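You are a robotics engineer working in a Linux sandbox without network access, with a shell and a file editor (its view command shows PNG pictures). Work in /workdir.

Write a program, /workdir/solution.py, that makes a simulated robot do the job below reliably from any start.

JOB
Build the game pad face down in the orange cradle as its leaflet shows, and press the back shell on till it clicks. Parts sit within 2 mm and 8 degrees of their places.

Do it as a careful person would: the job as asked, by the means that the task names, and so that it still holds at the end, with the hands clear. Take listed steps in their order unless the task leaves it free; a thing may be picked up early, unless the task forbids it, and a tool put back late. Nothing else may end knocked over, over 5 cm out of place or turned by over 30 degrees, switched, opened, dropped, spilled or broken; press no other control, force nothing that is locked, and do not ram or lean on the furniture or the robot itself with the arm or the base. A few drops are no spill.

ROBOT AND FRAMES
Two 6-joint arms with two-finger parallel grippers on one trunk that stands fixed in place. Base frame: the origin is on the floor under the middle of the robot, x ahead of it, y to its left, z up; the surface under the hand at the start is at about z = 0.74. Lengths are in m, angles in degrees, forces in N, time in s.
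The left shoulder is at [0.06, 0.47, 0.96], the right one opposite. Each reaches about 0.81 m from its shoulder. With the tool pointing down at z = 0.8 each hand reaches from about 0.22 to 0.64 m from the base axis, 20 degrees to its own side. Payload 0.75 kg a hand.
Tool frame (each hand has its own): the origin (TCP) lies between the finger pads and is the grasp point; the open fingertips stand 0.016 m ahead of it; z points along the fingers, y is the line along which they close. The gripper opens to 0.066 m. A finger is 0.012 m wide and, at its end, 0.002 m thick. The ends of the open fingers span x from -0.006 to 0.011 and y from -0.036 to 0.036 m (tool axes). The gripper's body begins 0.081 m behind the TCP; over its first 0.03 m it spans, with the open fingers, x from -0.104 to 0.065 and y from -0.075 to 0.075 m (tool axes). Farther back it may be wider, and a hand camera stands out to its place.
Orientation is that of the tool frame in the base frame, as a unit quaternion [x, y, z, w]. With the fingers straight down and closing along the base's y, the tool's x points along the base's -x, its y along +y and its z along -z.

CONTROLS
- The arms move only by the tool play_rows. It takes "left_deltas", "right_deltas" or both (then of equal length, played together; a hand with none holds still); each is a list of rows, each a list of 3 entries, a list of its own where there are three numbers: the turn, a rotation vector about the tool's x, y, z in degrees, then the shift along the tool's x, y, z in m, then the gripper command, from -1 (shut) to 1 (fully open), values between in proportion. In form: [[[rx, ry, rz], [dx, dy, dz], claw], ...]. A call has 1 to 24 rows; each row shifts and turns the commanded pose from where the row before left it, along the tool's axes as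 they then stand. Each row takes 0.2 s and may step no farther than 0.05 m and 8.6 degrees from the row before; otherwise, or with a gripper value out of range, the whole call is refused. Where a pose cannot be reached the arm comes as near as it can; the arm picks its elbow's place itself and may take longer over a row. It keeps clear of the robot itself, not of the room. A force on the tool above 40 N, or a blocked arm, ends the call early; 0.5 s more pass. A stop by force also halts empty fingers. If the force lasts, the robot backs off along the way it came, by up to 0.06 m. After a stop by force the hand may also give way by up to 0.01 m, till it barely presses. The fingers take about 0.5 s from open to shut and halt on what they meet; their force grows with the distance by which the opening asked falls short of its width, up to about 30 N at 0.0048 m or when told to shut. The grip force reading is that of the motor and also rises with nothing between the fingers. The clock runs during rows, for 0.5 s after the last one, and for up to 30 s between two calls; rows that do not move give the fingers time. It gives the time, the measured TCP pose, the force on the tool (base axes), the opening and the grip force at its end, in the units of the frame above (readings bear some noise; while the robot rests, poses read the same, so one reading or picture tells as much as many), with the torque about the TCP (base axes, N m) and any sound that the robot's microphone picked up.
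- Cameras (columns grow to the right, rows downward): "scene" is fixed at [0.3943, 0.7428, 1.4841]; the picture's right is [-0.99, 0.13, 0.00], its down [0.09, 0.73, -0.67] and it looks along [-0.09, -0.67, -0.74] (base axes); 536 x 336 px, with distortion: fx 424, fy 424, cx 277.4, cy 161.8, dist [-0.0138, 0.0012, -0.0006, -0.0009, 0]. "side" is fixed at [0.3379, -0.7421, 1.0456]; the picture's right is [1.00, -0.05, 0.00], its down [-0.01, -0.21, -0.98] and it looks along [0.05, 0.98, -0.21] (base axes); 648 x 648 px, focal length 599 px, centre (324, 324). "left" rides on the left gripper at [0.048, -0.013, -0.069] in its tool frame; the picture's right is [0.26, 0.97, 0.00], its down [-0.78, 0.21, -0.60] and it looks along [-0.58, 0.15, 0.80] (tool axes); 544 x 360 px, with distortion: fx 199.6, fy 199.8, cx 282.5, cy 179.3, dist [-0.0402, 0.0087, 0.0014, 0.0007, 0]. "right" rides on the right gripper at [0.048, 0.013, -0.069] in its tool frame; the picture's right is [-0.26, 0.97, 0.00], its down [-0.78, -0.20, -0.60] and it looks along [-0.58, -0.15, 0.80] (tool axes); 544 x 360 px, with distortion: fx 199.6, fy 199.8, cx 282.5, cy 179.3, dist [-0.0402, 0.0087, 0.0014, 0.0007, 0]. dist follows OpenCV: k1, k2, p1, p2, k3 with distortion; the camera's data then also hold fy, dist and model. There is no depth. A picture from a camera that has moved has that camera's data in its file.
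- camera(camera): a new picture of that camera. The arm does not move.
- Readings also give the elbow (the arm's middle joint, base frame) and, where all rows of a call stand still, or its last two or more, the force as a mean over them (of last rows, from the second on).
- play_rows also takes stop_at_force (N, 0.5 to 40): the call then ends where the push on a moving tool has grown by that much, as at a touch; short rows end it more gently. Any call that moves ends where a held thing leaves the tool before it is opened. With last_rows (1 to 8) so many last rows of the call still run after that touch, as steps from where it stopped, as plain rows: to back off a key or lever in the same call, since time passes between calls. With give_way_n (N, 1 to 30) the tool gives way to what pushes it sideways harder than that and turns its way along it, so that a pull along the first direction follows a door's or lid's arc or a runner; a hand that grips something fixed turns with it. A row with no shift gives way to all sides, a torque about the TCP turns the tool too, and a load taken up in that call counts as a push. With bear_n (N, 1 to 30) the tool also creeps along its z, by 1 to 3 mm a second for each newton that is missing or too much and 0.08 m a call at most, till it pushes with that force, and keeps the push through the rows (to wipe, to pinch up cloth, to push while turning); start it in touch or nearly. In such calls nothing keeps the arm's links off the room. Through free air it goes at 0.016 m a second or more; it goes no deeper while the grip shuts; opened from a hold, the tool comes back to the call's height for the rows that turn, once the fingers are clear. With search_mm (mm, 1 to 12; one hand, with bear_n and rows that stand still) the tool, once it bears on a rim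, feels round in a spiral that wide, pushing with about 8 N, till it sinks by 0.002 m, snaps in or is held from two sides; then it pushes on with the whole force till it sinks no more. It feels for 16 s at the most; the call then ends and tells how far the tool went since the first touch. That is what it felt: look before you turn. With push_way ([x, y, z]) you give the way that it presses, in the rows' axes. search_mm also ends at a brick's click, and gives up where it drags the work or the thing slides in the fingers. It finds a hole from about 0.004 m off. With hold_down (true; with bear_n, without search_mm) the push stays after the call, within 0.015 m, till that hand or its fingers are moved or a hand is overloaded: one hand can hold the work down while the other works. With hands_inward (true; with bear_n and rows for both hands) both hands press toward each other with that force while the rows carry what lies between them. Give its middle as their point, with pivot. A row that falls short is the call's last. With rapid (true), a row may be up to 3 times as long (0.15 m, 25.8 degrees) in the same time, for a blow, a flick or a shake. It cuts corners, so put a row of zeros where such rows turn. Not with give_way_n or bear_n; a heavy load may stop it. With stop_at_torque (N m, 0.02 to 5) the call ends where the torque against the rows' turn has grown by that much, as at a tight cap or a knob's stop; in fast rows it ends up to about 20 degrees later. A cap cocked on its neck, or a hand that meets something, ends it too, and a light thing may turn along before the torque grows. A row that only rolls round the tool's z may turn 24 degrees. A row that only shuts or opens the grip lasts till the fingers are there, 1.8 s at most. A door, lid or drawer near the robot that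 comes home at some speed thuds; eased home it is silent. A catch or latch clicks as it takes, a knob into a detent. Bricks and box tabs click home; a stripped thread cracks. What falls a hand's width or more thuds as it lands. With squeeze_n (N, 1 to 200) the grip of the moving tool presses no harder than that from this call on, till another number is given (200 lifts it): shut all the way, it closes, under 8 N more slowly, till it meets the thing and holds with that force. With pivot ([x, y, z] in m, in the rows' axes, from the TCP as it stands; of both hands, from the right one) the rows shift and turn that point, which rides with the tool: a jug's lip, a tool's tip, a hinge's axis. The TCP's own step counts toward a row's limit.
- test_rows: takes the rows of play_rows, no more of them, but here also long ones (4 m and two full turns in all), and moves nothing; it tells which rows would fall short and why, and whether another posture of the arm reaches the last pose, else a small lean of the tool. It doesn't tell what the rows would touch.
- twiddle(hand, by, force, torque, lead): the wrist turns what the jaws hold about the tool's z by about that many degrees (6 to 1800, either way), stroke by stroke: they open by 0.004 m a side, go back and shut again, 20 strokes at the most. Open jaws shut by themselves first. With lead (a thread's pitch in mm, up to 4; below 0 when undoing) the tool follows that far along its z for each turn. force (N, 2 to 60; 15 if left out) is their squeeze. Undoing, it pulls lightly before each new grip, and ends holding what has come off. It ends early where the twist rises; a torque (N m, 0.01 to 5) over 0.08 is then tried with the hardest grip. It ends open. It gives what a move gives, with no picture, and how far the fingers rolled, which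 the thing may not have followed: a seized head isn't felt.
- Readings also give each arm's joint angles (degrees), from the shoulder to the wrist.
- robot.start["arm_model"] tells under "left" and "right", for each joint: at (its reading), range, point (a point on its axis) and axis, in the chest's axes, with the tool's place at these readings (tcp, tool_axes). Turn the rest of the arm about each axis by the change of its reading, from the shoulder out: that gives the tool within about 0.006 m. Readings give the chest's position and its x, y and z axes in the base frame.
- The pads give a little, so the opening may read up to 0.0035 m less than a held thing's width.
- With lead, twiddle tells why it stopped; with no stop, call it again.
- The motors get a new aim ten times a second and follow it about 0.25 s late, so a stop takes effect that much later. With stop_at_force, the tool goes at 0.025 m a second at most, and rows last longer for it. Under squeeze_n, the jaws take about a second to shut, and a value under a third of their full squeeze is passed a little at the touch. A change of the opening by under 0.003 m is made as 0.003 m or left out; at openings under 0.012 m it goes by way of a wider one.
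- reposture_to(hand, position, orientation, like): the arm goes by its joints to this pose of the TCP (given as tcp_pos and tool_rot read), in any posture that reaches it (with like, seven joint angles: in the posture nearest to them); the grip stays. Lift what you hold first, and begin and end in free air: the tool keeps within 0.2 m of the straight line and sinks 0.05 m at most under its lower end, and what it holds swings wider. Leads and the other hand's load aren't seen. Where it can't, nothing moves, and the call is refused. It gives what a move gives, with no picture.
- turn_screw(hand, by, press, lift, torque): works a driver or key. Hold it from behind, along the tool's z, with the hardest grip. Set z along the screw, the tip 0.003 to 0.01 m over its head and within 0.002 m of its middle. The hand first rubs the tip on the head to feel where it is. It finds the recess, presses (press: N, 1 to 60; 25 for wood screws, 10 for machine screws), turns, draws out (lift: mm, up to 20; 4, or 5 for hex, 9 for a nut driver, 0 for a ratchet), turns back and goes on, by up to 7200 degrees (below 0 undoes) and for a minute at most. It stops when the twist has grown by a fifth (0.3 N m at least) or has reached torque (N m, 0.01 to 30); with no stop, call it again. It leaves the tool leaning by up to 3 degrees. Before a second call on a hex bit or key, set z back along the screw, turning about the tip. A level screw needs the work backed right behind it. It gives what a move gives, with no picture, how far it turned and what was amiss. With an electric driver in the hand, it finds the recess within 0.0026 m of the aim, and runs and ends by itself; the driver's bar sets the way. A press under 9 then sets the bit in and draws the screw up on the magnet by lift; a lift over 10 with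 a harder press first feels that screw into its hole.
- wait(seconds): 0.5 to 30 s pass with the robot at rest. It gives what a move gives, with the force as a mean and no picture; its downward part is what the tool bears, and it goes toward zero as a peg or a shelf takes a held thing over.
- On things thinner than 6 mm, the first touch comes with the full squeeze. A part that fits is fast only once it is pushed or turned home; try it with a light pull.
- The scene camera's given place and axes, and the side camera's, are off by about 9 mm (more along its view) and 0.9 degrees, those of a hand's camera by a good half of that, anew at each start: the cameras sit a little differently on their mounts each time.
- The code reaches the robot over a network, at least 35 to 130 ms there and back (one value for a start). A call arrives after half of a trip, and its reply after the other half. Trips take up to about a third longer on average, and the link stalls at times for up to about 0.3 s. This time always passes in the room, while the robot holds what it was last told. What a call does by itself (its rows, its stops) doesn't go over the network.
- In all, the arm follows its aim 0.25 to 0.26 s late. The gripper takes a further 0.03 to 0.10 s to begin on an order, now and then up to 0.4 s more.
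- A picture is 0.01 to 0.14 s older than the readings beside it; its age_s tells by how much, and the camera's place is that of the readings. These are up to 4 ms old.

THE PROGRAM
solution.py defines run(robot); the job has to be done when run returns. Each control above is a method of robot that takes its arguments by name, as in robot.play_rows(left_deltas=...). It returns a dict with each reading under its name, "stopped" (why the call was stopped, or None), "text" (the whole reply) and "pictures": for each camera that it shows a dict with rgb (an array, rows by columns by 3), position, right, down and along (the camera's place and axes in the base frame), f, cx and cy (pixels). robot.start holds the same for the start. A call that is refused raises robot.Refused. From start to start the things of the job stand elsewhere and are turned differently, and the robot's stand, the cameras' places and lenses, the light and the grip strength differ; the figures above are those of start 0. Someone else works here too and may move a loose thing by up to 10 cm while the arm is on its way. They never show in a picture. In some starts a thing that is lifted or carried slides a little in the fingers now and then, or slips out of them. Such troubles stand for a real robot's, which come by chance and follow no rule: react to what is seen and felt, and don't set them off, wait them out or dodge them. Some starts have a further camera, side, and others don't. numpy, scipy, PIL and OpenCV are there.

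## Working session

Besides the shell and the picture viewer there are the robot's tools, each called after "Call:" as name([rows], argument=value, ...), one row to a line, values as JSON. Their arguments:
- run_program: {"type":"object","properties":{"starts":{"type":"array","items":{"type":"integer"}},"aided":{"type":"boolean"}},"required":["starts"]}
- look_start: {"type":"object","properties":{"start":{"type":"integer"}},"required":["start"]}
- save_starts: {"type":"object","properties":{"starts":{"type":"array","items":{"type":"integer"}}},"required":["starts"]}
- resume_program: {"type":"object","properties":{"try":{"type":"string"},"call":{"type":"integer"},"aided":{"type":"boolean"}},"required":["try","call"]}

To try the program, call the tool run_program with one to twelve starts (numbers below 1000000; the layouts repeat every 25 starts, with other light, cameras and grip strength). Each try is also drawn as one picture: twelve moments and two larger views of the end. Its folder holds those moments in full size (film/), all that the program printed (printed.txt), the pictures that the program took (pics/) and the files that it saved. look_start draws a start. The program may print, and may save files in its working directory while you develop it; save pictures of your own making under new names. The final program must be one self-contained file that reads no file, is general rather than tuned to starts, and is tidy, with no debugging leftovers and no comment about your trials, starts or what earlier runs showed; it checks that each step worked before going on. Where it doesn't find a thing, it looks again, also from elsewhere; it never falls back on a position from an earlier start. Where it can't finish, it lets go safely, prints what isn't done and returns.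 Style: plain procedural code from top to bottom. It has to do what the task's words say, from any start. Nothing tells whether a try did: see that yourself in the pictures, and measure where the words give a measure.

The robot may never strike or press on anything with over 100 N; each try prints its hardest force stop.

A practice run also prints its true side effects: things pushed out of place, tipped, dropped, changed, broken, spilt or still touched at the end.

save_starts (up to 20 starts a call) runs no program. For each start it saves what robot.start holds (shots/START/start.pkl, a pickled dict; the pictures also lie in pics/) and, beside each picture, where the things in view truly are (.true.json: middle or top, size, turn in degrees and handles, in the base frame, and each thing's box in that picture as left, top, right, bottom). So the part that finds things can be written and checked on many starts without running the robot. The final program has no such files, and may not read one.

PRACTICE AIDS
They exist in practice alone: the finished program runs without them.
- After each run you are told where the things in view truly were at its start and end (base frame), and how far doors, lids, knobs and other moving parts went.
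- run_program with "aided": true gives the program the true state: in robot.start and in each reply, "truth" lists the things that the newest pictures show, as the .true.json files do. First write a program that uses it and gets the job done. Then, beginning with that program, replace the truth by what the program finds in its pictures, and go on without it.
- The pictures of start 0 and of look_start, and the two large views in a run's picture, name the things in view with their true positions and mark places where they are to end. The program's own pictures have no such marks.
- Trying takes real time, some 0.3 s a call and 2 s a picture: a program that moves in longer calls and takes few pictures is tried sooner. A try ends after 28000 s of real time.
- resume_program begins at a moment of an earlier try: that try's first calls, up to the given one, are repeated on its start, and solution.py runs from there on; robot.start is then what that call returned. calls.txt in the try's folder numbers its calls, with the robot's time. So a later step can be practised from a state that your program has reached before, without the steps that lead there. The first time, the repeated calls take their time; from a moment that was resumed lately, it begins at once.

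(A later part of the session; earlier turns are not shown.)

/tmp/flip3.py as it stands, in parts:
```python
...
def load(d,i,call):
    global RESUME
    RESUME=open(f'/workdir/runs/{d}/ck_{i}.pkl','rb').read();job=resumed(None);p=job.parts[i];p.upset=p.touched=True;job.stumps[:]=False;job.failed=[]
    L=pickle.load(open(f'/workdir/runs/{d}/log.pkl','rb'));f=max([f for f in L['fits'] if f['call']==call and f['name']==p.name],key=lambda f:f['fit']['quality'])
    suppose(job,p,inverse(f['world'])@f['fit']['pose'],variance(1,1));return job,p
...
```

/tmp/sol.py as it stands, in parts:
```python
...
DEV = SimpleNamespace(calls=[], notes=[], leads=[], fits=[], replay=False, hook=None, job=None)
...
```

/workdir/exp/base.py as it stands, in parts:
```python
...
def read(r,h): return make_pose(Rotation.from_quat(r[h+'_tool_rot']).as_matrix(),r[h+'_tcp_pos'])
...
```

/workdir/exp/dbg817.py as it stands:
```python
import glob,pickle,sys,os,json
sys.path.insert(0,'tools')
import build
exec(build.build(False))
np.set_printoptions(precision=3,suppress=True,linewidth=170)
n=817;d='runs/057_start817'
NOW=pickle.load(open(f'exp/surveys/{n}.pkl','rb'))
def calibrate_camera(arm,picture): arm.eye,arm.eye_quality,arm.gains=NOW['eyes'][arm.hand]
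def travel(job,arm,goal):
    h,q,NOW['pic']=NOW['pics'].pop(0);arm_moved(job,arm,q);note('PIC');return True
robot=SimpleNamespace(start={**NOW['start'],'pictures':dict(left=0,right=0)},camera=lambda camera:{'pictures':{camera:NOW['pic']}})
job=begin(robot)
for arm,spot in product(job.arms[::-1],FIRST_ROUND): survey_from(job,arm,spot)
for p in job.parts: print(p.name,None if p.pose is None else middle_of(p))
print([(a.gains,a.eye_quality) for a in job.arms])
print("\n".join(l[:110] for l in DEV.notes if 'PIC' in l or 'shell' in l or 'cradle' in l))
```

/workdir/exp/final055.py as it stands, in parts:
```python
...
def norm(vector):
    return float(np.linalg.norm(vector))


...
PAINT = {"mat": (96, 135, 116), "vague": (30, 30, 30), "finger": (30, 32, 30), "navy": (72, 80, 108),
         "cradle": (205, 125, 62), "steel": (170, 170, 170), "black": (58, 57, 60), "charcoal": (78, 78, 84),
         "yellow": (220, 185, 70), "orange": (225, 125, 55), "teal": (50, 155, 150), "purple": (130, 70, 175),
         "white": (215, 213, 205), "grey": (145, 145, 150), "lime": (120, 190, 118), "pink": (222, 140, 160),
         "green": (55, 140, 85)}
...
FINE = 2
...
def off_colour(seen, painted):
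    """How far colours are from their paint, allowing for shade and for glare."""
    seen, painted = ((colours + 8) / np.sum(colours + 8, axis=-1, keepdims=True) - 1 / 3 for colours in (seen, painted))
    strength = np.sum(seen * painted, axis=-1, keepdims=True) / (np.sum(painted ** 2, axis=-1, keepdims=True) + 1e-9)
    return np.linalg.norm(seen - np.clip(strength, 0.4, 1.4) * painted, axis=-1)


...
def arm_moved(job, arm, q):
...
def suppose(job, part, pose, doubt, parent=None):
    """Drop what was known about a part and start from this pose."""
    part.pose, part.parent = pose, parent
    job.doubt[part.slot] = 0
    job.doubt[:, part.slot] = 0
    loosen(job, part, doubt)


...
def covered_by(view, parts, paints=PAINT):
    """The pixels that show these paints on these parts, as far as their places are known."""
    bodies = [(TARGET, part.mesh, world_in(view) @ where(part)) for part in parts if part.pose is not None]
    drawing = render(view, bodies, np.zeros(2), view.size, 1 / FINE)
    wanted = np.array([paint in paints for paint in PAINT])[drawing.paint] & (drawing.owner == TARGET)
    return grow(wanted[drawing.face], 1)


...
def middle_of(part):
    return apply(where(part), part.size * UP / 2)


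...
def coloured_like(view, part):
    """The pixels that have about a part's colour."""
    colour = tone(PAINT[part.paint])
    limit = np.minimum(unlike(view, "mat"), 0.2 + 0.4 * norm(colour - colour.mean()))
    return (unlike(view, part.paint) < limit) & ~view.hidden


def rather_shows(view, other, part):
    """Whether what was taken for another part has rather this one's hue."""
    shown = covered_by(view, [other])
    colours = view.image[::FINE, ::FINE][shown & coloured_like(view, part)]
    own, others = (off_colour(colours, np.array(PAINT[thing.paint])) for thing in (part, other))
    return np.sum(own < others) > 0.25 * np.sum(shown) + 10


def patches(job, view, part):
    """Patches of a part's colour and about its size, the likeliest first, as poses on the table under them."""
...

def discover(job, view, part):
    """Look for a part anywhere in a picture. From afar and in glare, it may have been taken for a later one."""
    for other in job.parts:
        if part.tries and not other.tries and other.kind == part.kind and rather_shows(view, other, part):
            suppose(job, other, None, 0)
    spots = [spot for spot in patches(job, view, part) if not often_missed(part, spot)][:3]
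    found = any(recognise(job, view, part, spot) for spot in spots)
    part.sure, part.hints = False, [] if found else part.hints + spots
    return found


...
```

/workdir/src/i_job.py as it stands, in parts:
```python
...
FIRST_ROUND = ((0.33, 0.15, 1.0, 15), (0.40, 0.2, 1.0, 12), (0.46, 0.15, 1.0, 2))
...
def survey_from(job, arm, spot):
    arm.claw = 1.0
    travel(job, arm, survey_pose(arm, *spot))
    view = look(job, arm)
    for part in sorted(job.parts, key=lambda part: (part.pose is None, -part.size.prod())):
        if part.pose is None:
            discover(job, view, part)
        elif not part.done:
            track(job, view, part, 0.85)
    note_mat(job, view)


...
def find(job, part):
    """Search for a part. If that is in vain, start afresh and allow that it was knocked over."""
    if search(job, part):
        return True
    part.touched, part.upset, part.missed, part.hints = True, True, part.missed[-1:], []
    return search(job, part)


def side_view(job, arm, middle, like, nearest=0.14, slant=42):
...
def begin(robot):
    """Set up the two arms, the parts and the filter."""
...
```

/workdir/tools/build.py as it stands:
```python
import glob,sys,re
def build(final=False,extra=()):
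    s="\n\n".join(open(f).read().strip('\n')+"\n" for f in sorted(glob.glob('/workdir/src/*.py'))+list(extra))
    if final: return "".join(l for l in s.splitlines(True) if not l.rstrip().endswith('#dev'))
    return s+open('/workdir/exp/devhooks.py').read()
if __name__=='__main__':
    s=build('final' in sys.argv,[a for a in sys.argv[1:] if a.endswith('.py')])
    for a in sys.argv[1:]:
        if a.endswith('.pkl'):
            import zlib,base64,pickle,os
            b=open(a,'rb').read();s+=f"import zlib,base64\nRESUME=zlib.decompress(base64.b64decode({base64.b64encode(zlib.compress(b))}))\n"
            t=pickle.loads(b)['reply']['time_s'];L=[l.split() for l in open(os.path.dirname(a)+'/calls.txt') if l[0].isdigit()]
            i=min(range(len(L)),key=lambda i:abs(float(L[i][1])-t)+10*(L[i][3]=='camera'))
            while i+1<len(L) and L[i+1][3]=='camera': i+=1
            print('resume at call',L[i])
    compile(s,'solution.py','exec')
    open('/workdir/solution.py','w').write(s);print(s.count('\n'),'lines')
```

```bash
cd /workdir; cat exp/mistake_test.py | cut -c1-220; grep -n "def suppose" -A22 src/e_belief.py
```

```text
# for every survey picture: share of each claimed part's pixels that look like each other part of its kind
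import glob,pickle,sys,os,json
sys.path.insert(0,'tools')
import build
exec(build.build(True))
NOW={};OUT=[]
def calibrate_camera(arm,picture): arm.eye,arm.eye_quality,arm.gains=NOW['eyes'][arm.hand]
def travel(job,arm,goal):
    h,q,NOW['pic']=NOW['pics'].pop(0);arm_moved(job,arm,q);return True
def note_mat(job,view):
    for i,other in enumerate(job.parts):
        if other.pose is None: continue
        shown=covered_by(view,[other])
        if shown.sum()==0: continue
        for part in job.parts[:i+1]:
            if part.kind==other.kind and part.name!='second menu key':
                colours=view.image[::FINE,::FINE][shown&coloured_like(view,part)]
                for rival in ([other.paint] if part is not other else {p.paint for p in job.parts[i+1:] if p.kind==part.kind}-{part.paint}):
                    k=np.sum(off_colour(colours,np.array(PAINT[part.paint]))<off_colour(colours,np.array(PAINT[rival])))
                    OUT.append((n,6-len(NOW['pics']),part.name,other.name,float((k-10)/shown.sum()),shown.sum(),np.sum(shown&~view.hidden)/shown.sum(),rival,middle_of(other)))
starts=sorted(int(os.path.basename(f)[:-4]) for f in glob.glob('exp/surveys/*.pkl'))
for n in starts[::-1][int(sys.argv[1])::2]:
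    NOW.update(pickle.load(open(f'exp/surveys/{n}.pkl','rb')))
    robot=SimpleNamespace(start={**NOW['start'],'pictures':dict(left=0,right=0)},camera=lambda camera:{'pictures':{camera:NOW['pic']}})
    job=begin(robot)
    for arm,spot in product(job.arms[::-1],FIRST_ROUND): survey_from(job,arm,spot)
    pickle.dump(OUT,open(f'/tmp/mis_{sys.argv[1]}.pkl','wb'))
74:def suppose(job, part, pose, doubt, parent=None):
75-    """Drop what was known about a part and start from this pose."""
76-    part.pose, part.parent = pose, parent
77-    job.doubt[part.slot] = 0
78-    job.doubt[:, part.slot] = 0
79-    loosen(job, part, doubt)
80-
81-
82-def correct(job, matrix, information, pull, noise):
83-    """Take in a measurement of matrix @ state, given by its information and its weighted surprise."""
84-    shared = job.doubt @ matrix.T
85-    gain = shared @ np.linalg.inv(information @ (matrix @ shared + noise) + np.eye(len(matrix)))
86-    job.doubt -= gain @ information @ shared.T
87-    job.doubt = (job.doubt + job.doubt.T) / 2
88-    step = gain @ pull
89-    for arm in job.arms:
90-        arm.errors = arm.errors + step[arm.slot]
91-    for part in job.parts:
92-        if part.pose is not None:
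93-            part.pose = part.pose @ from_twist(step[part.slot])
94-
```

```bash
cd /workdir && export OMP_NUM_THREADS=1 OPENBLAS_NUM_THREADS=1 && cat > exp/mistake2.py <<'E'
# for every survey picture: share of each claimed part's pixels that rather show each earlier part; and the final claims
import glob,pickle,sys,os,json,copy
sys.path.insert(0,'tools')
import build
exec(build.build(True))
NOW={};OUT=[];CLAIMS={}
def calibrate_camera(arm,picture): arm.eye,arm.eye_quality,arm.gains=NOW['eyes'][arm.hand]
def travel(job,arm,goal):
    h,q,NOW['pic']=NOW['pics'].pop(0);arm_moved(job,arm,q);return True
def note_mat(job,view):
    like=[coloured_like(view,p) for p in job.parts];fake=copy.copy(job.parts[-1]);fake.pose=job.shell.pose;fake.name='FAKE'
    for i,other in list(enumerate(job.parts))+[(2,fake)]:
        if other.pose is None: continue
        shown=covered_by(view,[other])
        if shown.sum()==0: continue
        for j,part in list(enumerate(job.parts))[1:i]:
            colours=view.image[::FINE,::FINE][shown&like[j]]
            k=np.sum(off_colour(colours,np.array(PAINT[part.paint]))<off_colour(colours,np.array(PAINT[other.paint])))
            OUT.append((n,6-len(NOW['pics']),part.name,other.name,float((k-10)/shown.sum()),shown.sum(),np.sum(shown&~view.hidden)/shown.sum()))
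starts=sorted(int(os.path.basename(f)[:-4]) for f in glob.glob('exp/surveys/*.pkl'))
for n in starts[::-1][int(sys.argv[1])::2]:
    NOW.update(pickle.load(open(f'exp/surveys/{n}.pkl','rb')))
    robot=SimpleNamespace(start={**NOW['start'],'pictures':dict(left=0,right=0)},camera=lambda camera:{'pictures':{camera:NOW['pic']}})
    job=begin(robot)
    for arm,spot in product(job.arms[::-1],FIRST_ROUND): survey_from(job,arm,spot)
    CLAIMS[n]={p.name:None if p.pose is None else middle_of(p) for p in job.parts}
    pickle.dump((OUT,CLAIMS),open(f'/tmp/mis2_{sys.argv[1]}.pkl','wb'))
E
(timeout 3000 python exp/mistake2.py 0 & timeout 3000 python exp/mistake2.py 1; wait); echo done
```

```text
done
```

```bash
cd /workdir && cat > /tmp/m2.py <<'E'
import pickle,numpy as np,collections
O=[];C={}
for i in (0,1):
    o,c=pickle.load(open(f'/tmp/mis2_{i}.pkl','rb'));O+=o;C.update(c)
print(len(C))
names=list(next(iter(C.values())))
T={}
for L in range(25):
    for nm in names:
        P=[C[n][nm] for n in C if n%25==L and C[n][nm] is not None]
        T[L,nm]=np.median(P,axis=0) if P else np.zeros(3)
wrong=set()
for n in sorted(C):
    for nm in names:
        p=C[n][nm]
        if p is not None and 'menu key' not in nm and np.linalg.norm(p-T[n%25,nm])>0.015:
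            near=min(names,key=lambda k:np.linalg.norm(p-T[n%25,k]));d=np.linalg.norm(p-T[n%25,near])
            print(n,nm,'at',near if d<.015 else p.round(3),end=' | ');wrong.add((n,nm))
print('\nunfound',collections.Counter(nm for n in C for nm in names if C[n][nm] is None))
F=[o[4] for o in O if o[3]=='FAKE' and o[6]>.8 and o[5]>1000];print('fake',len(F),np.percentile(F,(0,1,10,50,90)).round(2))
print('false',collections.Counter((a,b) for _,a,b in {(o[0],o[2],o[3]) for o in O if o[3]!='FAKE' and o[4]>.25 and (o[0],o[3]) not in wrong}))
for n,nm in sorted(wrong): print(n,nm,[(o[1],o[2],round(o[4],2)) for o in O if o[0]==n and o[3]==nm and o[4]>.25])
E
python /tmp/m2.py
```

```text
200
7 white button at [ 0.334 -0.018  0.747] | 122 direction key at [ 0.266 -0.094  0.747] | 145 white button at menu contact pad | 403 orange button at [ 0.521 -0.053  0.747] | 415 white button at [ 0.324 -0.104  0.747] | 613 white button at [ 0.261 -0.129  0.747] | 702 white button at orange button | 807 white button at [ 0.268 -0.282  0.747] | 817 back shell at front shell | 
unfound Counter({'circuit board': 21, 'orange button': 11, 'teal button': 7, 'second menu key': 2, 'front shell': 1})
fake 723 [0.02 0.17 0.52 0.7  0.77]
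false Counter({('front shell', 'purple button'): 58, ('white button', 'menu contact pad'): 30, ('second menu key', 'orange button'): 14, ('first menu key', 'orange button'): 14, ('front shell', 'back shell'): 12, ('direction key', 'circuit board'): 1, ('white button', 'direction contact pad'): 1})
7 white button []
122 direction key []
145 white button []
403 orange button []
415 white button []
613 white button []
702 white button []
807 white button []
817 back shell [(1, 'front shell', 0.25), (2, 'front shell', 0.69), (3, 'front shell', 0.81), (5, 'front shell', 0.59), (6, 'front shell', 0.56)]
```

```bash
cd /workdir && export OMP_NUM_THREADS=1 OPENBLAS_NUM_THREADS=1 && python - <<'E'
s=open('src/f_seeing.py').read()
old=s[s.index('def discover('):s.index('    spots = [spot for spot in patches(')]
s=s.replace(old,'''def rivals(job, part):
    """The later parts for which the one in hand may have been taken: from afar, half hidden or in glare."""
    return [other for other in job.parts if part.tries and not other.tries and other is not job.cradle
            and 0.6 < other.size[0] / part.size[0] < 1.7]


def discover(job, view, part):
    """Look for a part anywhere in a picture, also where a rival is thought to be."""
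    for other in rivals(job, part):
        if rather_shows(view, other, part):
            suppose(job, other, None, 0)
''').replace("the one in hand may","the one now sought may")
open('src/f_seeing.py','w').write(s)
s=open('src/i_job.py').read()
s=s.replace('''(part.pose is None, -part.size.prod())''','''(part.pose is None, not part.tries, -part.size.prod())''')
s=s.replace('''start afresh and allow that it was knocked over."""''','''start afresh: it may be knocked over, or was taken for another."""''')
s=s.replace('''part.missed[-1:], []
''','''part.missed[-1:], []
    for other in rivals(job, part):
        suppose(job, other, None, 0)
''')
open('src/i_job.py','w').write(s)
E
python tools/build.py final; diff solution.py exp/final055.py; cat >> exp/dbg817.py <<'E'
print('--- sought');job.shell.tries=1;DEV.notes.clear()
NOW['pics']=pickle.load(open(f'exp/surveys/{n}.pkl','rb'))['pics']
for arm,spot in product(job.arms[::-1],FIRST_ROUND):
    survey_from(job,arm,spot);print([None if p.pose is None else middle_of(p) for p in (job.shell,job.parts[-1])])
E
python exp/dbg817.py | tail -7
```

```text
2135 lines
1047,1052d1046
< def rivals(job, part):
<     """The later parts for which the one now sought may have been taken: from afar, half hidden or in glare."""
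<     return [other for other in job.parts if part.tries and not other.tries and other is not job.cradle
<             and 0.6 < other.size[0] / part.size[0] < 1.7]
< 
< 
1054,1056c1048,1050
<     """Look for a part anywhere in a picture, also where a rival is thought to be."""
<     for other in rivals(job, part):
<         if rather_shows(view, other, part):
---
>     """Look for a part anywhere in a picture. From afar and in glare, it may have been taken for a later one."""
>     for other in job.parts:
>         if part.tries and not other.tries and other.kind == part.kind and rather_shows(view, other, part):
1610c1604
<     for part in sorted(job.parts, key=lambda part: (part.pose is None, not part.tries, -part.size.prod())):
---
>     for part in sorted(job.parts, key=lambda part: (part.pose is None, -part.size.prod())):
1659c1653
<     """Search for a part. If that is in vain, start afresh: it may be knocked over, or was taken for another."""
---
>     """Search for a part. If that is in vain, start afresh and allow that it was knocked over."""
1663,1664d1656
<     for other in rivals(job, part):
<         suppose(job, other, None, 0)
--- sought
[None, None]
[array([0.346, 0.006, 0.751]), array([ 0.409, -0.234,  0.748])]
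[array([0.347, 0.006, 0.751]), array([ 0.41 , -0.234,  0.748])]
[array([0.347, 0.006, 0.751]), array([ 0.41 , -0.234,  0.748])]
[array([0.347, 0.006, 0.751]), array([ 0.41 , -0.234,  0.748])]
[array([0.346, 0.007, 0.751]), array([ 0.409, -0.234,  0.748])]
```

```bash
cd /workdir && cp solution.py exp/final058.py; awk -F'[][]' '$2>=243 && $2<=258' runs/056_start715/notes.txt | cut -c1-170 | head -50; awk -F'[][]' '$2>=330 && $2<=358' runs/056_start715/notes.txt | grep -v "recognise\|nudge" | cut -c1-170 | head -50
```

```text
[243]   nudge [-0.02  0.58 -0.02  0.21 -0.31 -0.61] miss [ 1.13 -0.67  3.32]
[244]   nudge [-0.04  0.38 -0.22  0.1   0.34 -0.1 ] miss [0.05 0.03 0.66]
[244] at gate [-0.02  0.05  0.16  0.04 -0.03 16.06] TRUE [524, 40, 772] y94 t1
[245]   nudge [ 0.03  0.6   0.06 -0.21 -0.63  0.38] miss [ 1.02 -0.48  1.59]
[245]    lower [ 0.43  0.18  0.31 -0.59  0.99 11.48] [0.4, -0.8, 0.7]
[246]   nudge [ 0.02  0.41 -0.32 -0.13  0.42  0.35] miss [-0.2   0.66  0.08]
[246]    lower [-0.03  0.07  0.09 -0.11 -0.69  8.56] [-5.0, 3.8, 0.7]
[247]   nudge [ 0.    0.33 -0.3  -0.14 -0.02  0.16] miss [-0.46  1.06  0.25]
[247]    lower [-0.22 -0.04  0.07 -0.08 -1.2   7.06] [-5.6, 4.1, 1.4]
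[249]   nudge [ 0.17 -3.86  1.75  0.17  2.11 -0.18] miss [-0.57  0.29  0.86]
[252]   track front shell s0.95 q0.65 n998 t0.01 d0.16 [ 0.1   0.02 -0.19  0.22  0.03  0.  ]
[252]   track orange button none
[252]   track orange button s0.95 q0.53 n19 t0.00 d0.14 [-1.   -0.45 -1.12 -0.08  0.51  2.64]
[252] RESULT orange button False [-0.56 -0.41 -0.26 -0.09  0.17  6.11] TRUE [523, 40, 755] y89 t0
[254]   track front shell s0.96 q0.68 n1039 t0.01 d0.15 [ 0.33  0.04 -0.06  0.31  0.02  0.02]
[254]   track orange button s1.00 q0.59 n25 t0.01 d0.15 [-0.48  0.34  0.95 -0.27  0.22 -1.19]
[254] RESULT orange button True [ 0.06  0.01  0.22 -0.02 -0.03 -0.08] TRUE [523, 40, 755] y89 t0
[254] ===== teal button t 391.20
[254] plan teal button right w15.0 g8 c0.0 lean 27 tilt 0 cost 4.46 spot None q [  34.   62.   49.  -13.   44. -151.]
[258]   recognise teal button s1.00 q0.70 n108 t0.01 d0.16 [-0.14  0.05  0.75  0.34  0.44  1.14]
[258]   recognise teal button s1.00 q0.70 n108 t0.01 d0.16 [-0.14  0.05  0.75  0.34  0.44  1.14]
[258] plan teal button right w15.0 g8 c0.0 lean 27 tilt 0 cost 3.60 spot None q [  34.   61.   50.  -13.   44. -152.]
[331]   track front shell s0.94 q0.66 n963 t0.02 d0.14 [ 0.39  0.1   0.03  0.15  0.46 -0.13]
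[331]   track purple button s0.99 q0.69 n68 t0.02 d0.15 [ 1.06  0.8   0.18  0.99 -0.62  1.83]
[331] RESULT purple button True [-0.28  0.34  0.01  0.2   0.15 -0.04] TRUE [503, 19, 755] y1 t0
[333]   track front shell s0.94 q0.62 n934 t0.02 d0.17 [-0.21  0.13  0.06 -0.4  -0.26 -0.52]
[333]   track first menu key s0.98 q0.72 n63 t0.02 d0.16 [ 0.46  0.98 -0.35 -0.18 -0.29  1.12]
[333]   track second menu key s0.97 q0.78 n63 t0.02 d0.16 [ 1.07 -1.2  -0.66 -0.04  0.33  0.25]
[333]   track direction key s0.91 q0.75 n121 t0.01 d0.18 [ 0.22  0.03  0.73 -0.56 -0.95  1.13]
[333]   track orange button s0.75 q0.38 n41 t0.02 d0.18 [21.84 -1.17 -1.96 -1.34 -2.73  9.77]
[333]   track teal button s1.00 q0.75 n52 t0.01 d0.18 [ 3.17 -0.21 -0.    0.44 -0.01  1.22]
[333]   track white button s1.00 q0.85 n65 t0.01 d0.17 [ 0.46  0.78 -0.51  0.26 -0.61  0.97]
[333]   track purple button s0.98 q0.73 n61 t0.02 d0.17 [ 1.59  0.28 -0.2   0.23 -0.71  1.54]
[333] REVIEW True ['orange button']
[335]   track front shell s0.93 q0.58 n955 t0.02 d0.18 [-0.16 -0.03  0.1  -0.25 -0.06  0.04]
[335]   track orange button s0.76 q0.44 n42 t0.02 d0.18 [19.07 -1.84 -2.22 -1.48 -3.09  9.3 ]
[335]   track orange button s0.85 q0.50 n46 t0.02 d0.18 [19.64 -2.15 -1.98 -1.2  -3.49  3.84]
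[337]   track front shell s0.93 q0.63 n931 t0.02 d0.17 [ 0.25  0.03  0.12 -0.32 -0.29 -0.17]
[337]   track orange button s0.61 q0.32 n30 t0.02 d0.19 [14.3  -4.54 -1.68 -1.65 -2.19  6.15]
[337]   track orange button s0.64 q0.36 n34 t0.02 d0.18 [15.33 -4.43 -2.89 -0.99 -2.69  1.35]
[337] RESULT orange button unseen TRUE [521, 41, 763] y61 t45
[339]   track front shell s0.92 q0.66 n939 t0.02 d0.18 [ 0.31  0.07 -0.08  0.38  0.53 -0.12]
[341]   track front shell s0.92 q0.60 n965 t0.01 d0.21 [ 0.44  0.68  0.01 -0.25 -0.24  0.69]
[343]   track front shell s0.94 q0.67 n990 t0.02 d0.20 [ 0.42  0.    0.11 -0.5   0.61 -0.25]
[345]   track front shell s0.92 q0.60 n948 t0.02 d0.20 [ 0.47 -0.08 -0.01 -0.28  0.05 -0.27]
[345] LOCATE orange button 1.98 [-1247, -1263, -1606, -1633] tilt 40 [-55.54   7.29  14.01]
[345] plan orange button left w15.0 g4 c3.0 lean 19 tilt 40 cost 5.51 spot None q [-50.  60.  48.  26.  59.  -7.]
[349]   track front shell s0.92 q0.65 n960 t0.02 d0.17 [-0.35  0.01  0.15 -0.2   0.03  0.37]
[349]   track orange button s0.97 q0.67 n56 t0.01 d0.16 [ 0.74  1.04 12.68  1.26  0.41 -0.23]
[349] plan orange button left w15.0 g4 c3.0 lean 19 tilt 41 cost 5.09 spot None q [-52.  59.  53.  33.  55.  -3.]
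[351]   track front shell s0.86 q0.52 n724 t0.02 d0.16 [-0.32  0.1  -0.14  0.35 -0.57 -0.03]
[351]   track orange button s0.95 q0.72 n53 t0.00 d0.13 [-0.28  0.11  6.35  0.42  0.16  1.05]
[355] FAILED PICK
[358]   track front shell s0.96 q0.70 n992 t0.02 d0.19 [-0.2   0.13  0.02 -0.3  -0.18  0.37]
[358]   track first menu key s0.98 q0.73 n58 t0.02 d0.18 [-0.93  0.8   0.33 -0.09 -0.4   0.46]
[358]   track second menu key s1.00 q0.78 n51 t0.02 d0.18 [ 0.11 -0.31  0.07 -0.11 -0.03  0.02]
[358]   track direction key s0.91 q0.73 n101 t0.01 d0.20 [ 1.1  -0.21  0.02 -0.3  -0.72  1.16]
[358]   track teal button s1.00 q0.79 n46 t0.01 d0.20 [ 1.89 -0.34  0.64  0.09  0.04  0.47]
[358]   track white button s1.00 q0.95 n59 t0.01 d0.19 [ 0.07  0.34 -1.27 -0.21 -0.38  0.46]
[358]   track purple button s1.00 q0.78 n61 t0.02 d0.19 [ 1.68  0.66  0.47  0.2  -0.5   1.32]
[358] REVIEW True []
[358] plan orange button left w15.0 g4 c3.0 lean 19 tilt 42 cost 8.11 spot None q [-50.  58.  54.  25.  53. -13.]
```

```bash
cd /workdir && awk -F'[][]' '$2>=307 && $2<=330' runs/056_start715/notes.txt | grep -v "recognise" | cut -c1-170 | tail -24; python - <<'E'
import pickle,numpy as np,cv2
C=pickle.load(open('/workdir/runs/056_start715/log.pkl','rb'))['calls']
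ims=[]
for i in range(318,334):
    c=C[i];r=c[2]
    if c[0]=='camera':
        print(i+1,'cam',[(np.round(np.array(t['centre'])*1e3).tolist(),t['tilt']) for t in r['truth'] if t['name']=='pad button'])
        ims.append(cv2.resize(cv2.imdecode(list(r['pictures'].values())[0]['rgb'],1)[...,::-1][40:300,120:440],None,fx=1.5,fy=1.5,interpolation=cv2.INTER_CUBIC))
    else: print(i+1,r['time_s'],r['right_tcp_pos'],r['right_gripper_width'],r['right_gripper_force'],r['right_contact_force'])
cv2.imwrite('/workdir/v/715.png',np.hstack(ims))
E
```

```text
[307] RESULT white button True [-0.04 -0.17 -0.05 -0.05  0.    0.39] TRUE [503, 40, 755] y48 t0
[307] ===== purple button t 462.30
[307] plan purple button right w15.0 g8 c0.0 lean 27 tilt 0 cost 2.53 spot None q [ 42.  51.  71. -18.  79. 145.]
[310] plan purple button right w15.0 g8 c0.0 lean 27 tilt 0 cost 2.35 spot None q [ 42.  51.  71. -17.  80. 146.]
[313]   track purple button s1.00 q0.61 n92 t0.02 d0.14 [ 0.7  -0.15 -0.44  0.23 -2.04  1.98]
[313] plan purple button right w15.0 g8 c0.0 lean 27 tilt 0 cost 2.25 spot None q [ 42.  51.  71. -17.  80. 147.]
[314]   nudge [-0.79  0.58  3.84 -0.23 -4.44  0.69] miss [ 0.41  0.64 -0.42]
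[315]   track purple button s0.98 q0.62 n105 t0.02 d0.11 [ 0.34  0.01 -1.   -0.57 -1.69  1.48]
[316]   nudge [-0.63  0.45  1.47  0.15 -1.84  0.42] miss [-0.55 -0.07  0.02]
[317] closed 13.80 of 15.00 force 32.60 [-0.2, -0.7, 3.8]
[318]   nudge [-0.   -1.37  0.11  0.06  1.21 -0.36] miss [ 0.61 -0.07  1.13]
[319]   track purple button s0.87 q0.67 n47 t0.02 d0.10 [-2.3   0.58 -0.34  0.03 -0.88  0.94]
[321]   track front shell s0.92 q0.60 n929 t0.02 d0.12 [ 0.34 -0.05 -0.06  1.28  0.72 -0.22]
[321]   track purple button s1.00 q0.87 n45 t0.02 d0.10 [-1.62 -0.2   1.47 -0.17 -0.92  0.54]
[322]   nudge [ 0.15  0.73  1.12 -1.33 -3.35  1.41] miss [ 0.06 -0.13 -0.23]
[323]   track front shell s0.89 q0.59 n907 t0.02 d0.11 [-0.01  0.04  0.   -0.06 -0.06 -0.12]
[323]   track purple button s0.96 q0.75 n46 t0.02 d0.10 [ 0.57  1.07 -0.83 -0.29 -1.93  1.33]
[324]   nudge [-0.03  0.32  0.2   0.21 -0.69 -0.6 ] miss [-0.02 -0.03 -1.07]
[324] at gate [ 0.09 -0.19  0.    0.05 -0.06 14.32] TRUE [502, 19, 769] y8 t2
[325]   nudge [-0.07  0.51 -0.16  0.29 -0.28 -0.18] miss [0.02 0.06 0.05]
[325]    lower [-0.13 -0.09 -0.02 -0.01  0.    9.96] [-5.4, -5.4, 0.7]
[326]   nudge [-0.03  0.2   0.25  0.12 -0.6  -0.08] miss [-0.19  0.02  0.62]
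[326]    lower [ 0.18 -0.04  0.1  -0.14 -0.11  7.57] [0.2, -0.1, 0.8]
[328]   nudge [ 0.05 -4.54  3.32  0.04  1.22 -0.03] miss [-0.27  0.31  1.14]
319 cam [([523.0, 40.0, 755.0], 0), ([523.0, 20.0, 755.0], 0), ([503.0, 40.0, 755.0], 0), ([435.0, -213.0, 761.0], 0)]
320 488.3 [0.4941, 0.026, 0.8021] 0.0138 32.8 [-3.0, -4.1, 1.3]
321 cam [([523.0, 40.0, 755.0], 0), ([523.0, 20.0, 755.0], 0), ([503.0, 40.0, 755.0], 0), ([499.0, 18.0, 785.0], 1)]
322 489.9 [0.4963, 0.0279, 0.7919] 0.0138 33.1 [0.3, 0.3, 1.7]
323 cam [([523.0, 40.0, 755.0], 0), ([523.0, 20.0, 755.0], 0), ([503.0, 40.0, 755.0], 0), ([502.0, 19.0, 774.0], 1)]
324 491.5 [0.496, 0.0283, 0.787] 0.0138 33.1 [0.7, 0.7, 1.5]
325 492.6 [0.4961, 0.0284, 0.7826] 0.0138 33.0 [-5.4, -5.4, 0.7]
326 493.7 [0.4957, 0.0284, 0.7802] 0.0138 33.1 [0.2, -0.1, 0.8]
327 494.7 [0.4979, 0.0263, 0.7799] 0.0178 0.1 [-1.9, -0.9, 1.3]
328 496.4 [0.493, 0.0213, 0.8093] 0.0178 0.0 [4.8, 6.0, -2.5]
329 497.6 [0.4927, 0.0217, 0.8094] 0.0656 0.1 [4.6, 6.8, -1.9]
330 499.4 [0.487, 0.0163, 0.8242] 0.0656 0.2 [4.5, 5.2, -2.3]
331 cam [([521.0, 41.0, 763.0], 45), ([523.0, 20.0, 755.0], 0), ([503.0, 40.0, 755.0], 0), ([503.0, 19.0, 755.0], 0)]
332 502.0 [0.4791, 0.0063, 0.8429] 0.0656 0.0 [-0.1, 0.3, -1.1]
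333 cam [([521.0, 41.0, 763.0], 45), ([523.0, 20.0, 755.0], 0), ([503.0, 40.0, 755.0], 0), ([503.0, 19.0, 755.0], 0)]
334 504.3 [0.4842, 0.0191, 0.8581] 0.0656 0.0 [-4.4, -6.9, 1.4]
```

View /workdir/v/715.png

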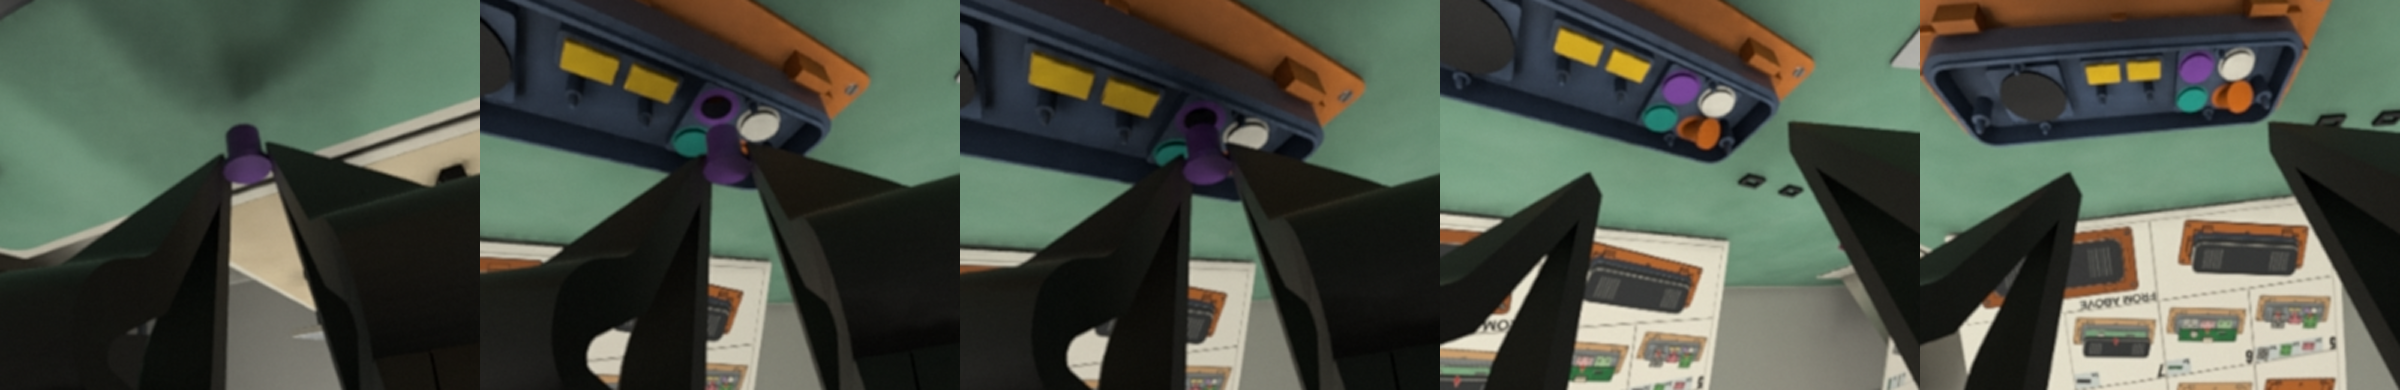

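```bash
cd /workdir; cat > exp/jolt.py <<'E'
ASK, SQ = 17.8, 200
def run(robot):
    def show(label, r):
        t = robot.camera(camera="scene")["truth"]
        print(label, r["time_s"], r["right_gripper_width"], r["right_tcp_pos"], [([round(c * 1e3) for c in x["centre"]], x["tilt"]) for x in t if x["name"] in ("front shell", "pad button")])
    def jaws(mm, sq):
        return robot.play_rows(right_deltas=[[[0, 0, 0], [0, 0, 0], mm / 33 - 1]], squeeze_n=sq)
    print(robot.start["time_s"], robot.start["right_tcp_pos"])
    show("open", jaws(ASK, SQ))
    show("up", robot.play_rows(right_deltas=[[[0, 0, 0], [0, 0, -0.01], ASK / 33 - 1]] * 5))
    for mm, sq in ((66, 200), (20, 200), (66, 3), (20, 3), (66, 20), (20, 20), (21.6, 200), (25.6, 200), (26.6, 200)):
        t = robot.wait(seconds=0.5)["time_s"]
        r = jaws(mm, sq); print(mm, sq, round(r["time_s"] - t, 2), r["right_gripper_width"], end=" | ")
E
cp exp/jolt.py solution.py
```

```text
(no output)
```

Call:
resume_program(try="056_start715", call=326, aided=true)

```text
start 715: the program ran to its end; ended at 522 s after 22 calls; force stops 0; side effects: none; picture: runs/059_start715/film.png
truly, at the start (base frame, m): front shell middle [0.391, 0.276, 0.752], turned 160.0 degrees; direction key middle [0.638, 0.055, 0.747], turned 26.0 degrees; pad button middle [0.662, -0.095, 0.747], turned -105.0 degrees; pad button middle [0.625, -0.123, 0.747], turned -149.0 degrees; pad button middle [0.657, -0.18, 0.747], turned 29.0 degrees; pad button middle [0.436, -0.212, 0.747], turned -136.0 degrees; menu key middle [0.491, 0.149, 0.747], turned -105.0 degrees; menu key middle [0.468, 0.187, 0.747], turned -153.0 degrees; direction contact pad middle [0.425, 0.133, 0.742], turned -67.0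 degrees; button contact pad middle [0.411, 0.059, 0.742], turned -69.0 degrees; menu contact pad middle [0.321, 0.01, 0.75], turned -126.0 degrees; pad circuit board middle [0.313, -0.117, 0.753], turned -86.0 degrees; back shell middle [0.405, -0.069, 0.748], turned -94.0 degrees; pink cloth middle [0.516, 0.433, 0.759], its own corners [[0.488, 0.394, 0.741], [0.443, 0.465, 0.76], [0.446, 0.407, 0.757], [0.647, 0.369, 0.757]], 23% lying open; clock oscillator middle [0.465, -0.325, 0.751], turned -90.0 degrees; contact cleaner can middle [0.333, 0.665, 0.792], turned -90.0 degrees
truly, at the end (base frame, m): front shell middle [0.513, -0.015, 0.763], turned -90.0 degrees; direction key middle [0.513, -0.06, 0.755], turned 0.0 degrees; pad button middle [0.522, 0.041, 0.763], turned 75.0 degrees; pad button middle [0.523, 0.02, 0.755], turned -132.0 degrees; pad button middle [0.503, 0.04, 0.755], turned 51.0 degrees; pad button middle [0.503, 0.02, 0.755], turned 15.0 degrees; menu key middle [0.502, -0.006, 0.755], turned -90.0 degrees; menu key middle [0.502, -0.025, 0.755], turned 90.0 degrees; direction contact pad middle [0.425, 0.133, 0.742], turned -67.0 degrees; button contact pad middle [0.411, 0.059, 0.742], turned -69.0 degrees; menu contact pad middle [0.321, 0.01, 0.75], turned -126.0 degrees; pad circuit board middle [0.313, -0.117, 0.753], turned -86.0 degrees; back shell middle [0.405, -0.069, 0.748], turned -94.0 degrees; leaflet middle [0.788, -0.003, 0.873], turned -89.0 degrees; contact cleaner can middle [0.333, 0.665, 0.792], turned -90.0 degrees; clock oscillator middle [0.465, -0.325, 0.751], turned -90.0 degrees
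493.7 [0.4958, 0.0285, 0.7801]
open 494.7 0.0178 [0.498, 0.0262, 0.7802] [([513, -15, 763], 0), ([521, 40, 763], 45), ([523, 20, 755], 0), ([504, 40, 755], 0), ([504, 19, 756], 5)]
up 496.5 0.0178 [0.4792, 0.0063, 0.806] [([513, -15, 763], 0), ([522, 41, 763], 23), ([523, 20, 755], 0), ([503, 40, 755], 0), ([503, 20, 755], 0)]
66 200 1.0 0.0656 | 20 200 1.3 0.0205 | 66 3 1.2 0.0659 | 20 3 3.9 0.02 | 66 20 1.1 0.0659 | 20 20 2.3 0.0197 | 21.6 200 1.3 0.0227 | 25.6 200 1.4 0.0257 | 26.6 200 0.8 0.0257 |
```

```bash
cd /workdir && python - <<'E'
s=open('exp/jolt.py').read()
s=s[:s.index('    for mm, sq in')]
open('exp/jolt.py','w').write(s)
open('solution.py','w').write(s.replace('17.8, 200','15.9, 200'))
E
```

```text
(no output)
```

Call:
resume_program(try="056_start715", call=326, aided=true)

```text
start 715: the program ran to its end; ended at 497 s after 4 calls; force stops 0; side effects: none; picture: runs/060_start715/film.png
truly, at the start (base frame, m): front shell middle [0.391, 0.276, 0.752], turned 160.0 degrees; direction key middle [0.638, 0.055, 0.747], turned 26.0 degrees; pad button middle [0.662, -0.095, 0.747], turned -105.0 degrees; pad button middle [0.625, -0.123, 0.747], turned -149.0 degrees; pad button middle [0.657, -0.18, 0.747], turned 29.0 degrees; pad button middle [0.436, -0.212, 0.747], turned -136.0 degrees; menu key middle [0.491, 0.149, 0.747], turned -105.0 degrees; menu key middle [0.468, 0.187, 0.747], turned -153.0 degrees; direction contact pad middle [0.425, 0.133, 0.742], turned -67.0 degrees; button contact pad middle [0.411, 0.059, 0.742], turned -69.0 degrees; menu contact pad middle [0.321, 0.01, 0.75], turned -126.0 degrees; pad circuit board middle [0.313, -0.117, 0.753], turned -86.0 degrees; back shell middle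 [0.405, -0.069, 0.748], turned -94.0 degrees; pink cloth middle [0.516, 0.433, 0.759], its own corners [[0.488, 0.394, 0.741], [0.443, 0.465, 0.76], [0.446, 0.407, 0.757], [0.647, 0.369, 0.757]], 23% lying open; clock oscillator middle [0.465, -0.325, 0.751], turned -90.0 degrees; contact cleaner can middle [0.333, 0.665, 0.792], turned -90.0 degrees
truly, at the end (base frame, m): front shell middle [0.513, -0.015, 0.763], turned -90.0 degrees; direction key middle [0.513, -0.06, 0.755], turned 0.0 degrees; pad button middle [0.528, 0.047, 0.768], turned 85.0 degrees; pad button middle [0.523, 0.02, 0.755], turned -125.0 degrees; pad button middle [0.503, 0.041, 0.755], turned 57.0 degrees; pad button middle [0.503, 0.02, 0.755], turned 39.0 degrees; menu key middle [0.502, -0.005, 0.755], turned -90.0 degrees; menu key middle [0.502, -0.024, 0.755], turned 90.0 degrees; direction contact pad middle [0.425, 0.133, 0.742], turned -67.0 degrees; button contact pad middle [0.411, 0.059, 0.742], turned -69.0 degrees; menu contact pad middle [0.321, 0.01, 0.75], turned -126.0 degrees; pad circuit board middle [0.313, -0.117, 0.753], turned -86.0 degrees; back shell middle [0.405, -0.069, 0.748], turned -94.0 degrees; leaflet middle [0.788, -0.003, 0.873], turned -89.0 degrees; contact cleaner can middle [0.333, 0.665, 0.792], turned -90.0 degrees; pink cloth middle [0.516, 0.433, 0.759], its own corners [[0.488, 0.394, 0.741], [0.443, 0.465, 0.76], [0.446, 0.407, 0.757], [0.647, 0.369, 0.757]], 23% lying open
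493.7 [0.4958, 0.0285, 0.7801]
open 495.0 0.0157 [0.497, 0.0271, 0.7802] [([513, -15, 763], 0), ([521, 39, 763], 32), ([523, 20, 755], 0), ([503, 40, 755], 0), ([504, 19, 755], 0)]
up 496.9 0.0157 [0.4782, 0.0062, 0.806] [([513, -15, 763], 0), ([528, 47, 768], 0), ([523, 20, 755], 0), ([503, 41, 755], 0), ([503, 20, 755], 0)]
```

```bash
cd /workdir && sed 's/17.8, 200/17.8, 2/; s/    show("open"/    show("relax", jaws(0, 2))\n    show("open"/' exp/jolt.py > solution.py
```

```text
(no output)
```

Call:
resume_program(try="056_start715", call=326, aided=true)

```text
start 715: the program ran to its end; ended at 499 s after 6 calls; force stops 0; side effects: none; picture: runs/061_start715/film.png
truly, at the start (base frame, m): front shell middle [0.391, 0.276, 0.752], turned 160.0 degrees; direction key middle [0.638, 0.055, 0.747], turned 26.0 degrees; pad button middle [0.662, -0.095, 0.747], turned -105.0 degrees; pad button middle [0.625, -0.123, 0.747], turned -149.0 degrees; pad button middle [0.657, -0.18, 0.747], turned 29.0 degrees; pad button middle [0.436, -0.212, 0.747], turned -136.0 degrees; menu key middle [0.491, 0.149, 0.747], turned -105.0 degrees; menu key middle [0.468, 0.187, 0.747], turned -153.0 degrees; direction contact pad middle [0.425, 0.133, 0.742], turned -67.0 degrees; button contact pad middle [0.411, 0.059, 0.742], turned -69.0 degrees; menu contact pad middle [0.321, 0.01, 0.75], turned -126.0 degrees; pad circuit board middle [0.313, -0.117, 0.753], turned -86.0 degrees; back shell middle [0.405, -0.069, 0.748], turned -94.0 degrees; pink cloth middle [0.516, 0.433, 0.759], its own corners [[0.488, 0.394, 0.741], [0.443, 0.465, 0.76], [0.446, 0.407, 0.757], [0.647, 0.369, 0.757]], 23% lying open; clock oscillator middle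 [0.465, -0.325, 0.751], turned -90.0 degrees; contact cleaner can middle [0.333, 0.665, 0.792], turned -90.0 degrees
truly, at the end (base frame, m): front shell middle [0.513, -0.015, 0.763], turned -90.0 degrees; direction key middle [0.514, -0.06, 0.755], turned 0.0 degrees; pad button middle [0.523, 0.04, 0.755], turned 53.0 degrees; pad button middle [0.523, 0.02, 0.755], turned -132.0 degrees; pad button middle [0.503, 0.04, 0.755], turned 58.0 degrees; pad button middle [0.503, 0.02, 0.755], turned 17.0 degrees; menu key middle [0.503, -0.006, 0.755], turned -90.0 degrees; menu key middle [0.502, -0.025, 0.755], turned 90.0 degrees; direction contact pad middle [0.425, 0.133, 0.742], turned -67.0 degrees; button contact pad middle [0.411, 0.059, 0.742], turned -69.0 degrees; menu contact pad middle [0.321, 0.01, 0.75], turned -126.0 degrees; pad circuit board middle [0.313, -0.117, 0.753], turned -86.0 degrees; back shell middle [0.405, -0.069, 0.748], turned -94.0 degrees; leaflet middle [0.788, -0.003, 0.873], turned -89.0 degrees; contact cleaner can middle [0.333, 0.665, 0.792], turned -90.0 degrees; pink cloth middle [0.516, 0.433, 0.759], its own corners [[0.488, 0.394, 0.741], [0.443, 0.465, 0.76], [0.446, 0.407, 0.757], [0.647, 0.369, 0.757]], 23% lying open
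493.7 [0.4958, 0.0285, 0.7801]
relax 495.0 0.0146 [0.4958, 0.0285, 0.7801] [([512, -15, 763], 0), ([523, 40, 755], 0), ([522, 20, 755], 0), ([502, 40, 755], 0), ([502, 20, 762], 2)]
open 496.6 0.0178 [0.4977, 0.0269, 0.78] [([513, -15, 763], 0), ([523, 40, 755], 0), ([524, 20, 755], 0), ([503, 40, 755], 0), ([504, 19, 755], 0)]
up 498.4 0.0178 [0.4795, 0.006, 0.8062] [([513, -15, 763], 0), ([523, 40, 755], 0), ([523, 20, 755], 0), ([503, 40, 755], 0), ([503, 20, 755], 0)]
```

```bash
cd /workdir && sed 's/17.8, 200/17.8, 2/' exp/jolt.py > solution.py; ls -d runs/*start710 runs/*start523; for d in runs/*start710; do head -c 200 $d/printed.txt; echo; done
```

```text
runs/040_start523
runs/041_start523
runs/042_start523
runs/043_start523
runs/048_start710
runs/049_start710
runs/050_start710
The white button is not seen lying in its seat.
The orange button is not seen lying in its seat.
The orange button is not seen lying in its seat.
The game pad is built and its back shell has clicked h
{'time_s': 359.9, 'right_tcp_pos': [0.4581, 0.0616, 0.7794], 'right_tool_rot': [-0.492, 0.839, 0.128, 0.195], 'right_contact_force': [-5.1, -7.0, 1.7], 'right_mean force': [-4.01, -5.73, 1.28], 'right
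{'time_s': 358.9, 'right_tcp_pos': [0.4566, 0.0623, 0.7803], 'right_tool_rot': [-0.492, 0.838, 0.129, 0.197], 'right_contact_force': [0.4, -3.1, 0.4], 'right_moment': [-0.11, 0.1, -0.01], 'right_gripp
```

Call:
resume_program(try="056_start715", call=326, aided=true)

```text
start 715: the program ran to its end; ended at 497 s after 4 calls; force stops 0; side effects: none; picture: runs/062_start715/film.png
truly, at the start (base frame, m): front shell middle [0.391, 0.276, 0.752], turned 160.0 degrees; direction key middle [0.638, 0.055, 0.747], turned 26.0 degrees; pad button middle [0.662, -0.095, 0.747], turned -105.0 degrees; pad button middle [0.625, -0.123, 0.747], turned -149.0 degrees; pad button middle [0.657, -0.18, 0.747], turned 29.0 degrees; pad button middle [0.436, -0.212, 0.747], turned -136.0 degrees; menu key middle [0.491, 0.149, 0.747], turned -105.0 degrees; menu key middle [0.468, 0.187, 0.747], turned -153.0 degrees; direction contact pad middle [0.425, 0.133, 0.742], turned -67.0 degrees; button contact pad middle [0.411, 0.059, 0.742], turned -69.0 degrees; menu contact pad middle [0.321, 0.01, 0.75], turned -126.0 degrees; pad circuit board middle [0.313, -0.117, 0.753], turned -86.0 degrees; back shell middle [0.405, -0.069, 0.748], turned -94.0 degrees; pink cloth middle [0.516, 0.433, 0.759], its own corners [[0.488, 0.394, 0.741], [0.443, 0.465, 0.76], [0.446, 0.407, 0.757], [0.647, 0.369, 0.757]], 23% lying open; clock oscillator middle [0.465, -0.325, 0.751], turned -90.0 degrees; contact cleaner can middle [0.333, 0.665, 0.792], turned -90.0 degrees
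truly, at the end (base frame, m): front shell middle [0.513, -0.015, 0.763], turned -90.0 degrees; direction key middle [0.513, -0.06, 0.755], turned 0.0 degrees; pad button middle [0.522, 0.041, 0.763], turned 75.0 degrees; pad button middle [0.523, 0.02, 0.755], turned -132.0 degrees; pad button middle [0.503, 0.04, 0.755], turned 51.0 degrees; pad button middle [0.503, 0.02, 0.755], turned 15.0 degrees; menu key middle [0.502, -0.006, 0.755], turned -90.0 degrees; menu key middle [0.502, -0.025, 0.755], turned 90.0 degrees; direction contact pad middle [0.425, 0.133, 0.742], turned -67.0 degrees; button contact pad middle [0.411, 0.059, 0.742], turned -69.0 degrees; menu contact pad middle [0.321, 0.01, 0.75], turned -126.0 degrees; pad circuit board middle [0.313, -0.117, 0.753], turned -86.0 degrees; back shell middle [0.405, -0.069, 0.748], turned -94.0 degrees; leaflet middle [0.788, -0.003, 0.873], turned -89.0 degrees; contact cleaner can middle [0.333, 0.665, 0.792], turned -90.0 degrees; pink cloth middle [0.516, 0.433, 0.759], its own corners [[0.488, 0.394, 0.741], [0.443, 0.465, 0.76], [0.446, 0.407, 0.757], [0.647, 0.369, 0.757]], 23% lying open
493.7 [0.4958, 0.0285, 0.7801]
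open 494.7 0.0178 [0.498, 0.0262, 0.7802] [([513, -15, 763], 0), ([521, 40, 763], 45), ([523, 20, 755], 0), ([504, 40, 755], 0), ([504, 19, 756], 5)]
up 496.5 0.0178 [0.4792, 0.0063, 0.806] [([513, -15, 763], 0), ([522, 41, 763], 23), ([523, 20, 755], 0), ([503, 40, 755], 0), ([503, 20, 755], 0)]
```

```bash
cd /workdir && grep -n " 35[7-9]\.[0-9] s" runs/048_start710/calls.txt; tail -1 runs/049_start710/printed.txt | cut -c1-300; sed 's/    show("open"/    show("relax", jaws(0, 2))\n    show("open"/' exp/jolt.py > solution.py
```

```text
262:262 357.2 s play_rows
263:263 358.2 s play_rows
264:264 358.9 s play_rows
265:265 359.9 s play_rows
[('front shell', [0.463, 0.035, 0.763]), ('pad button', [0.473, 0.092, 0.763]), ('pad button', [0.474, 0.07, 0.755]), ('pad button', [0.455, 0.091, 0.763]), ('pad button', [0.453, 0.07, 0.755]), ('button contact pad', [0.286, 0.165, 0.742])]
```

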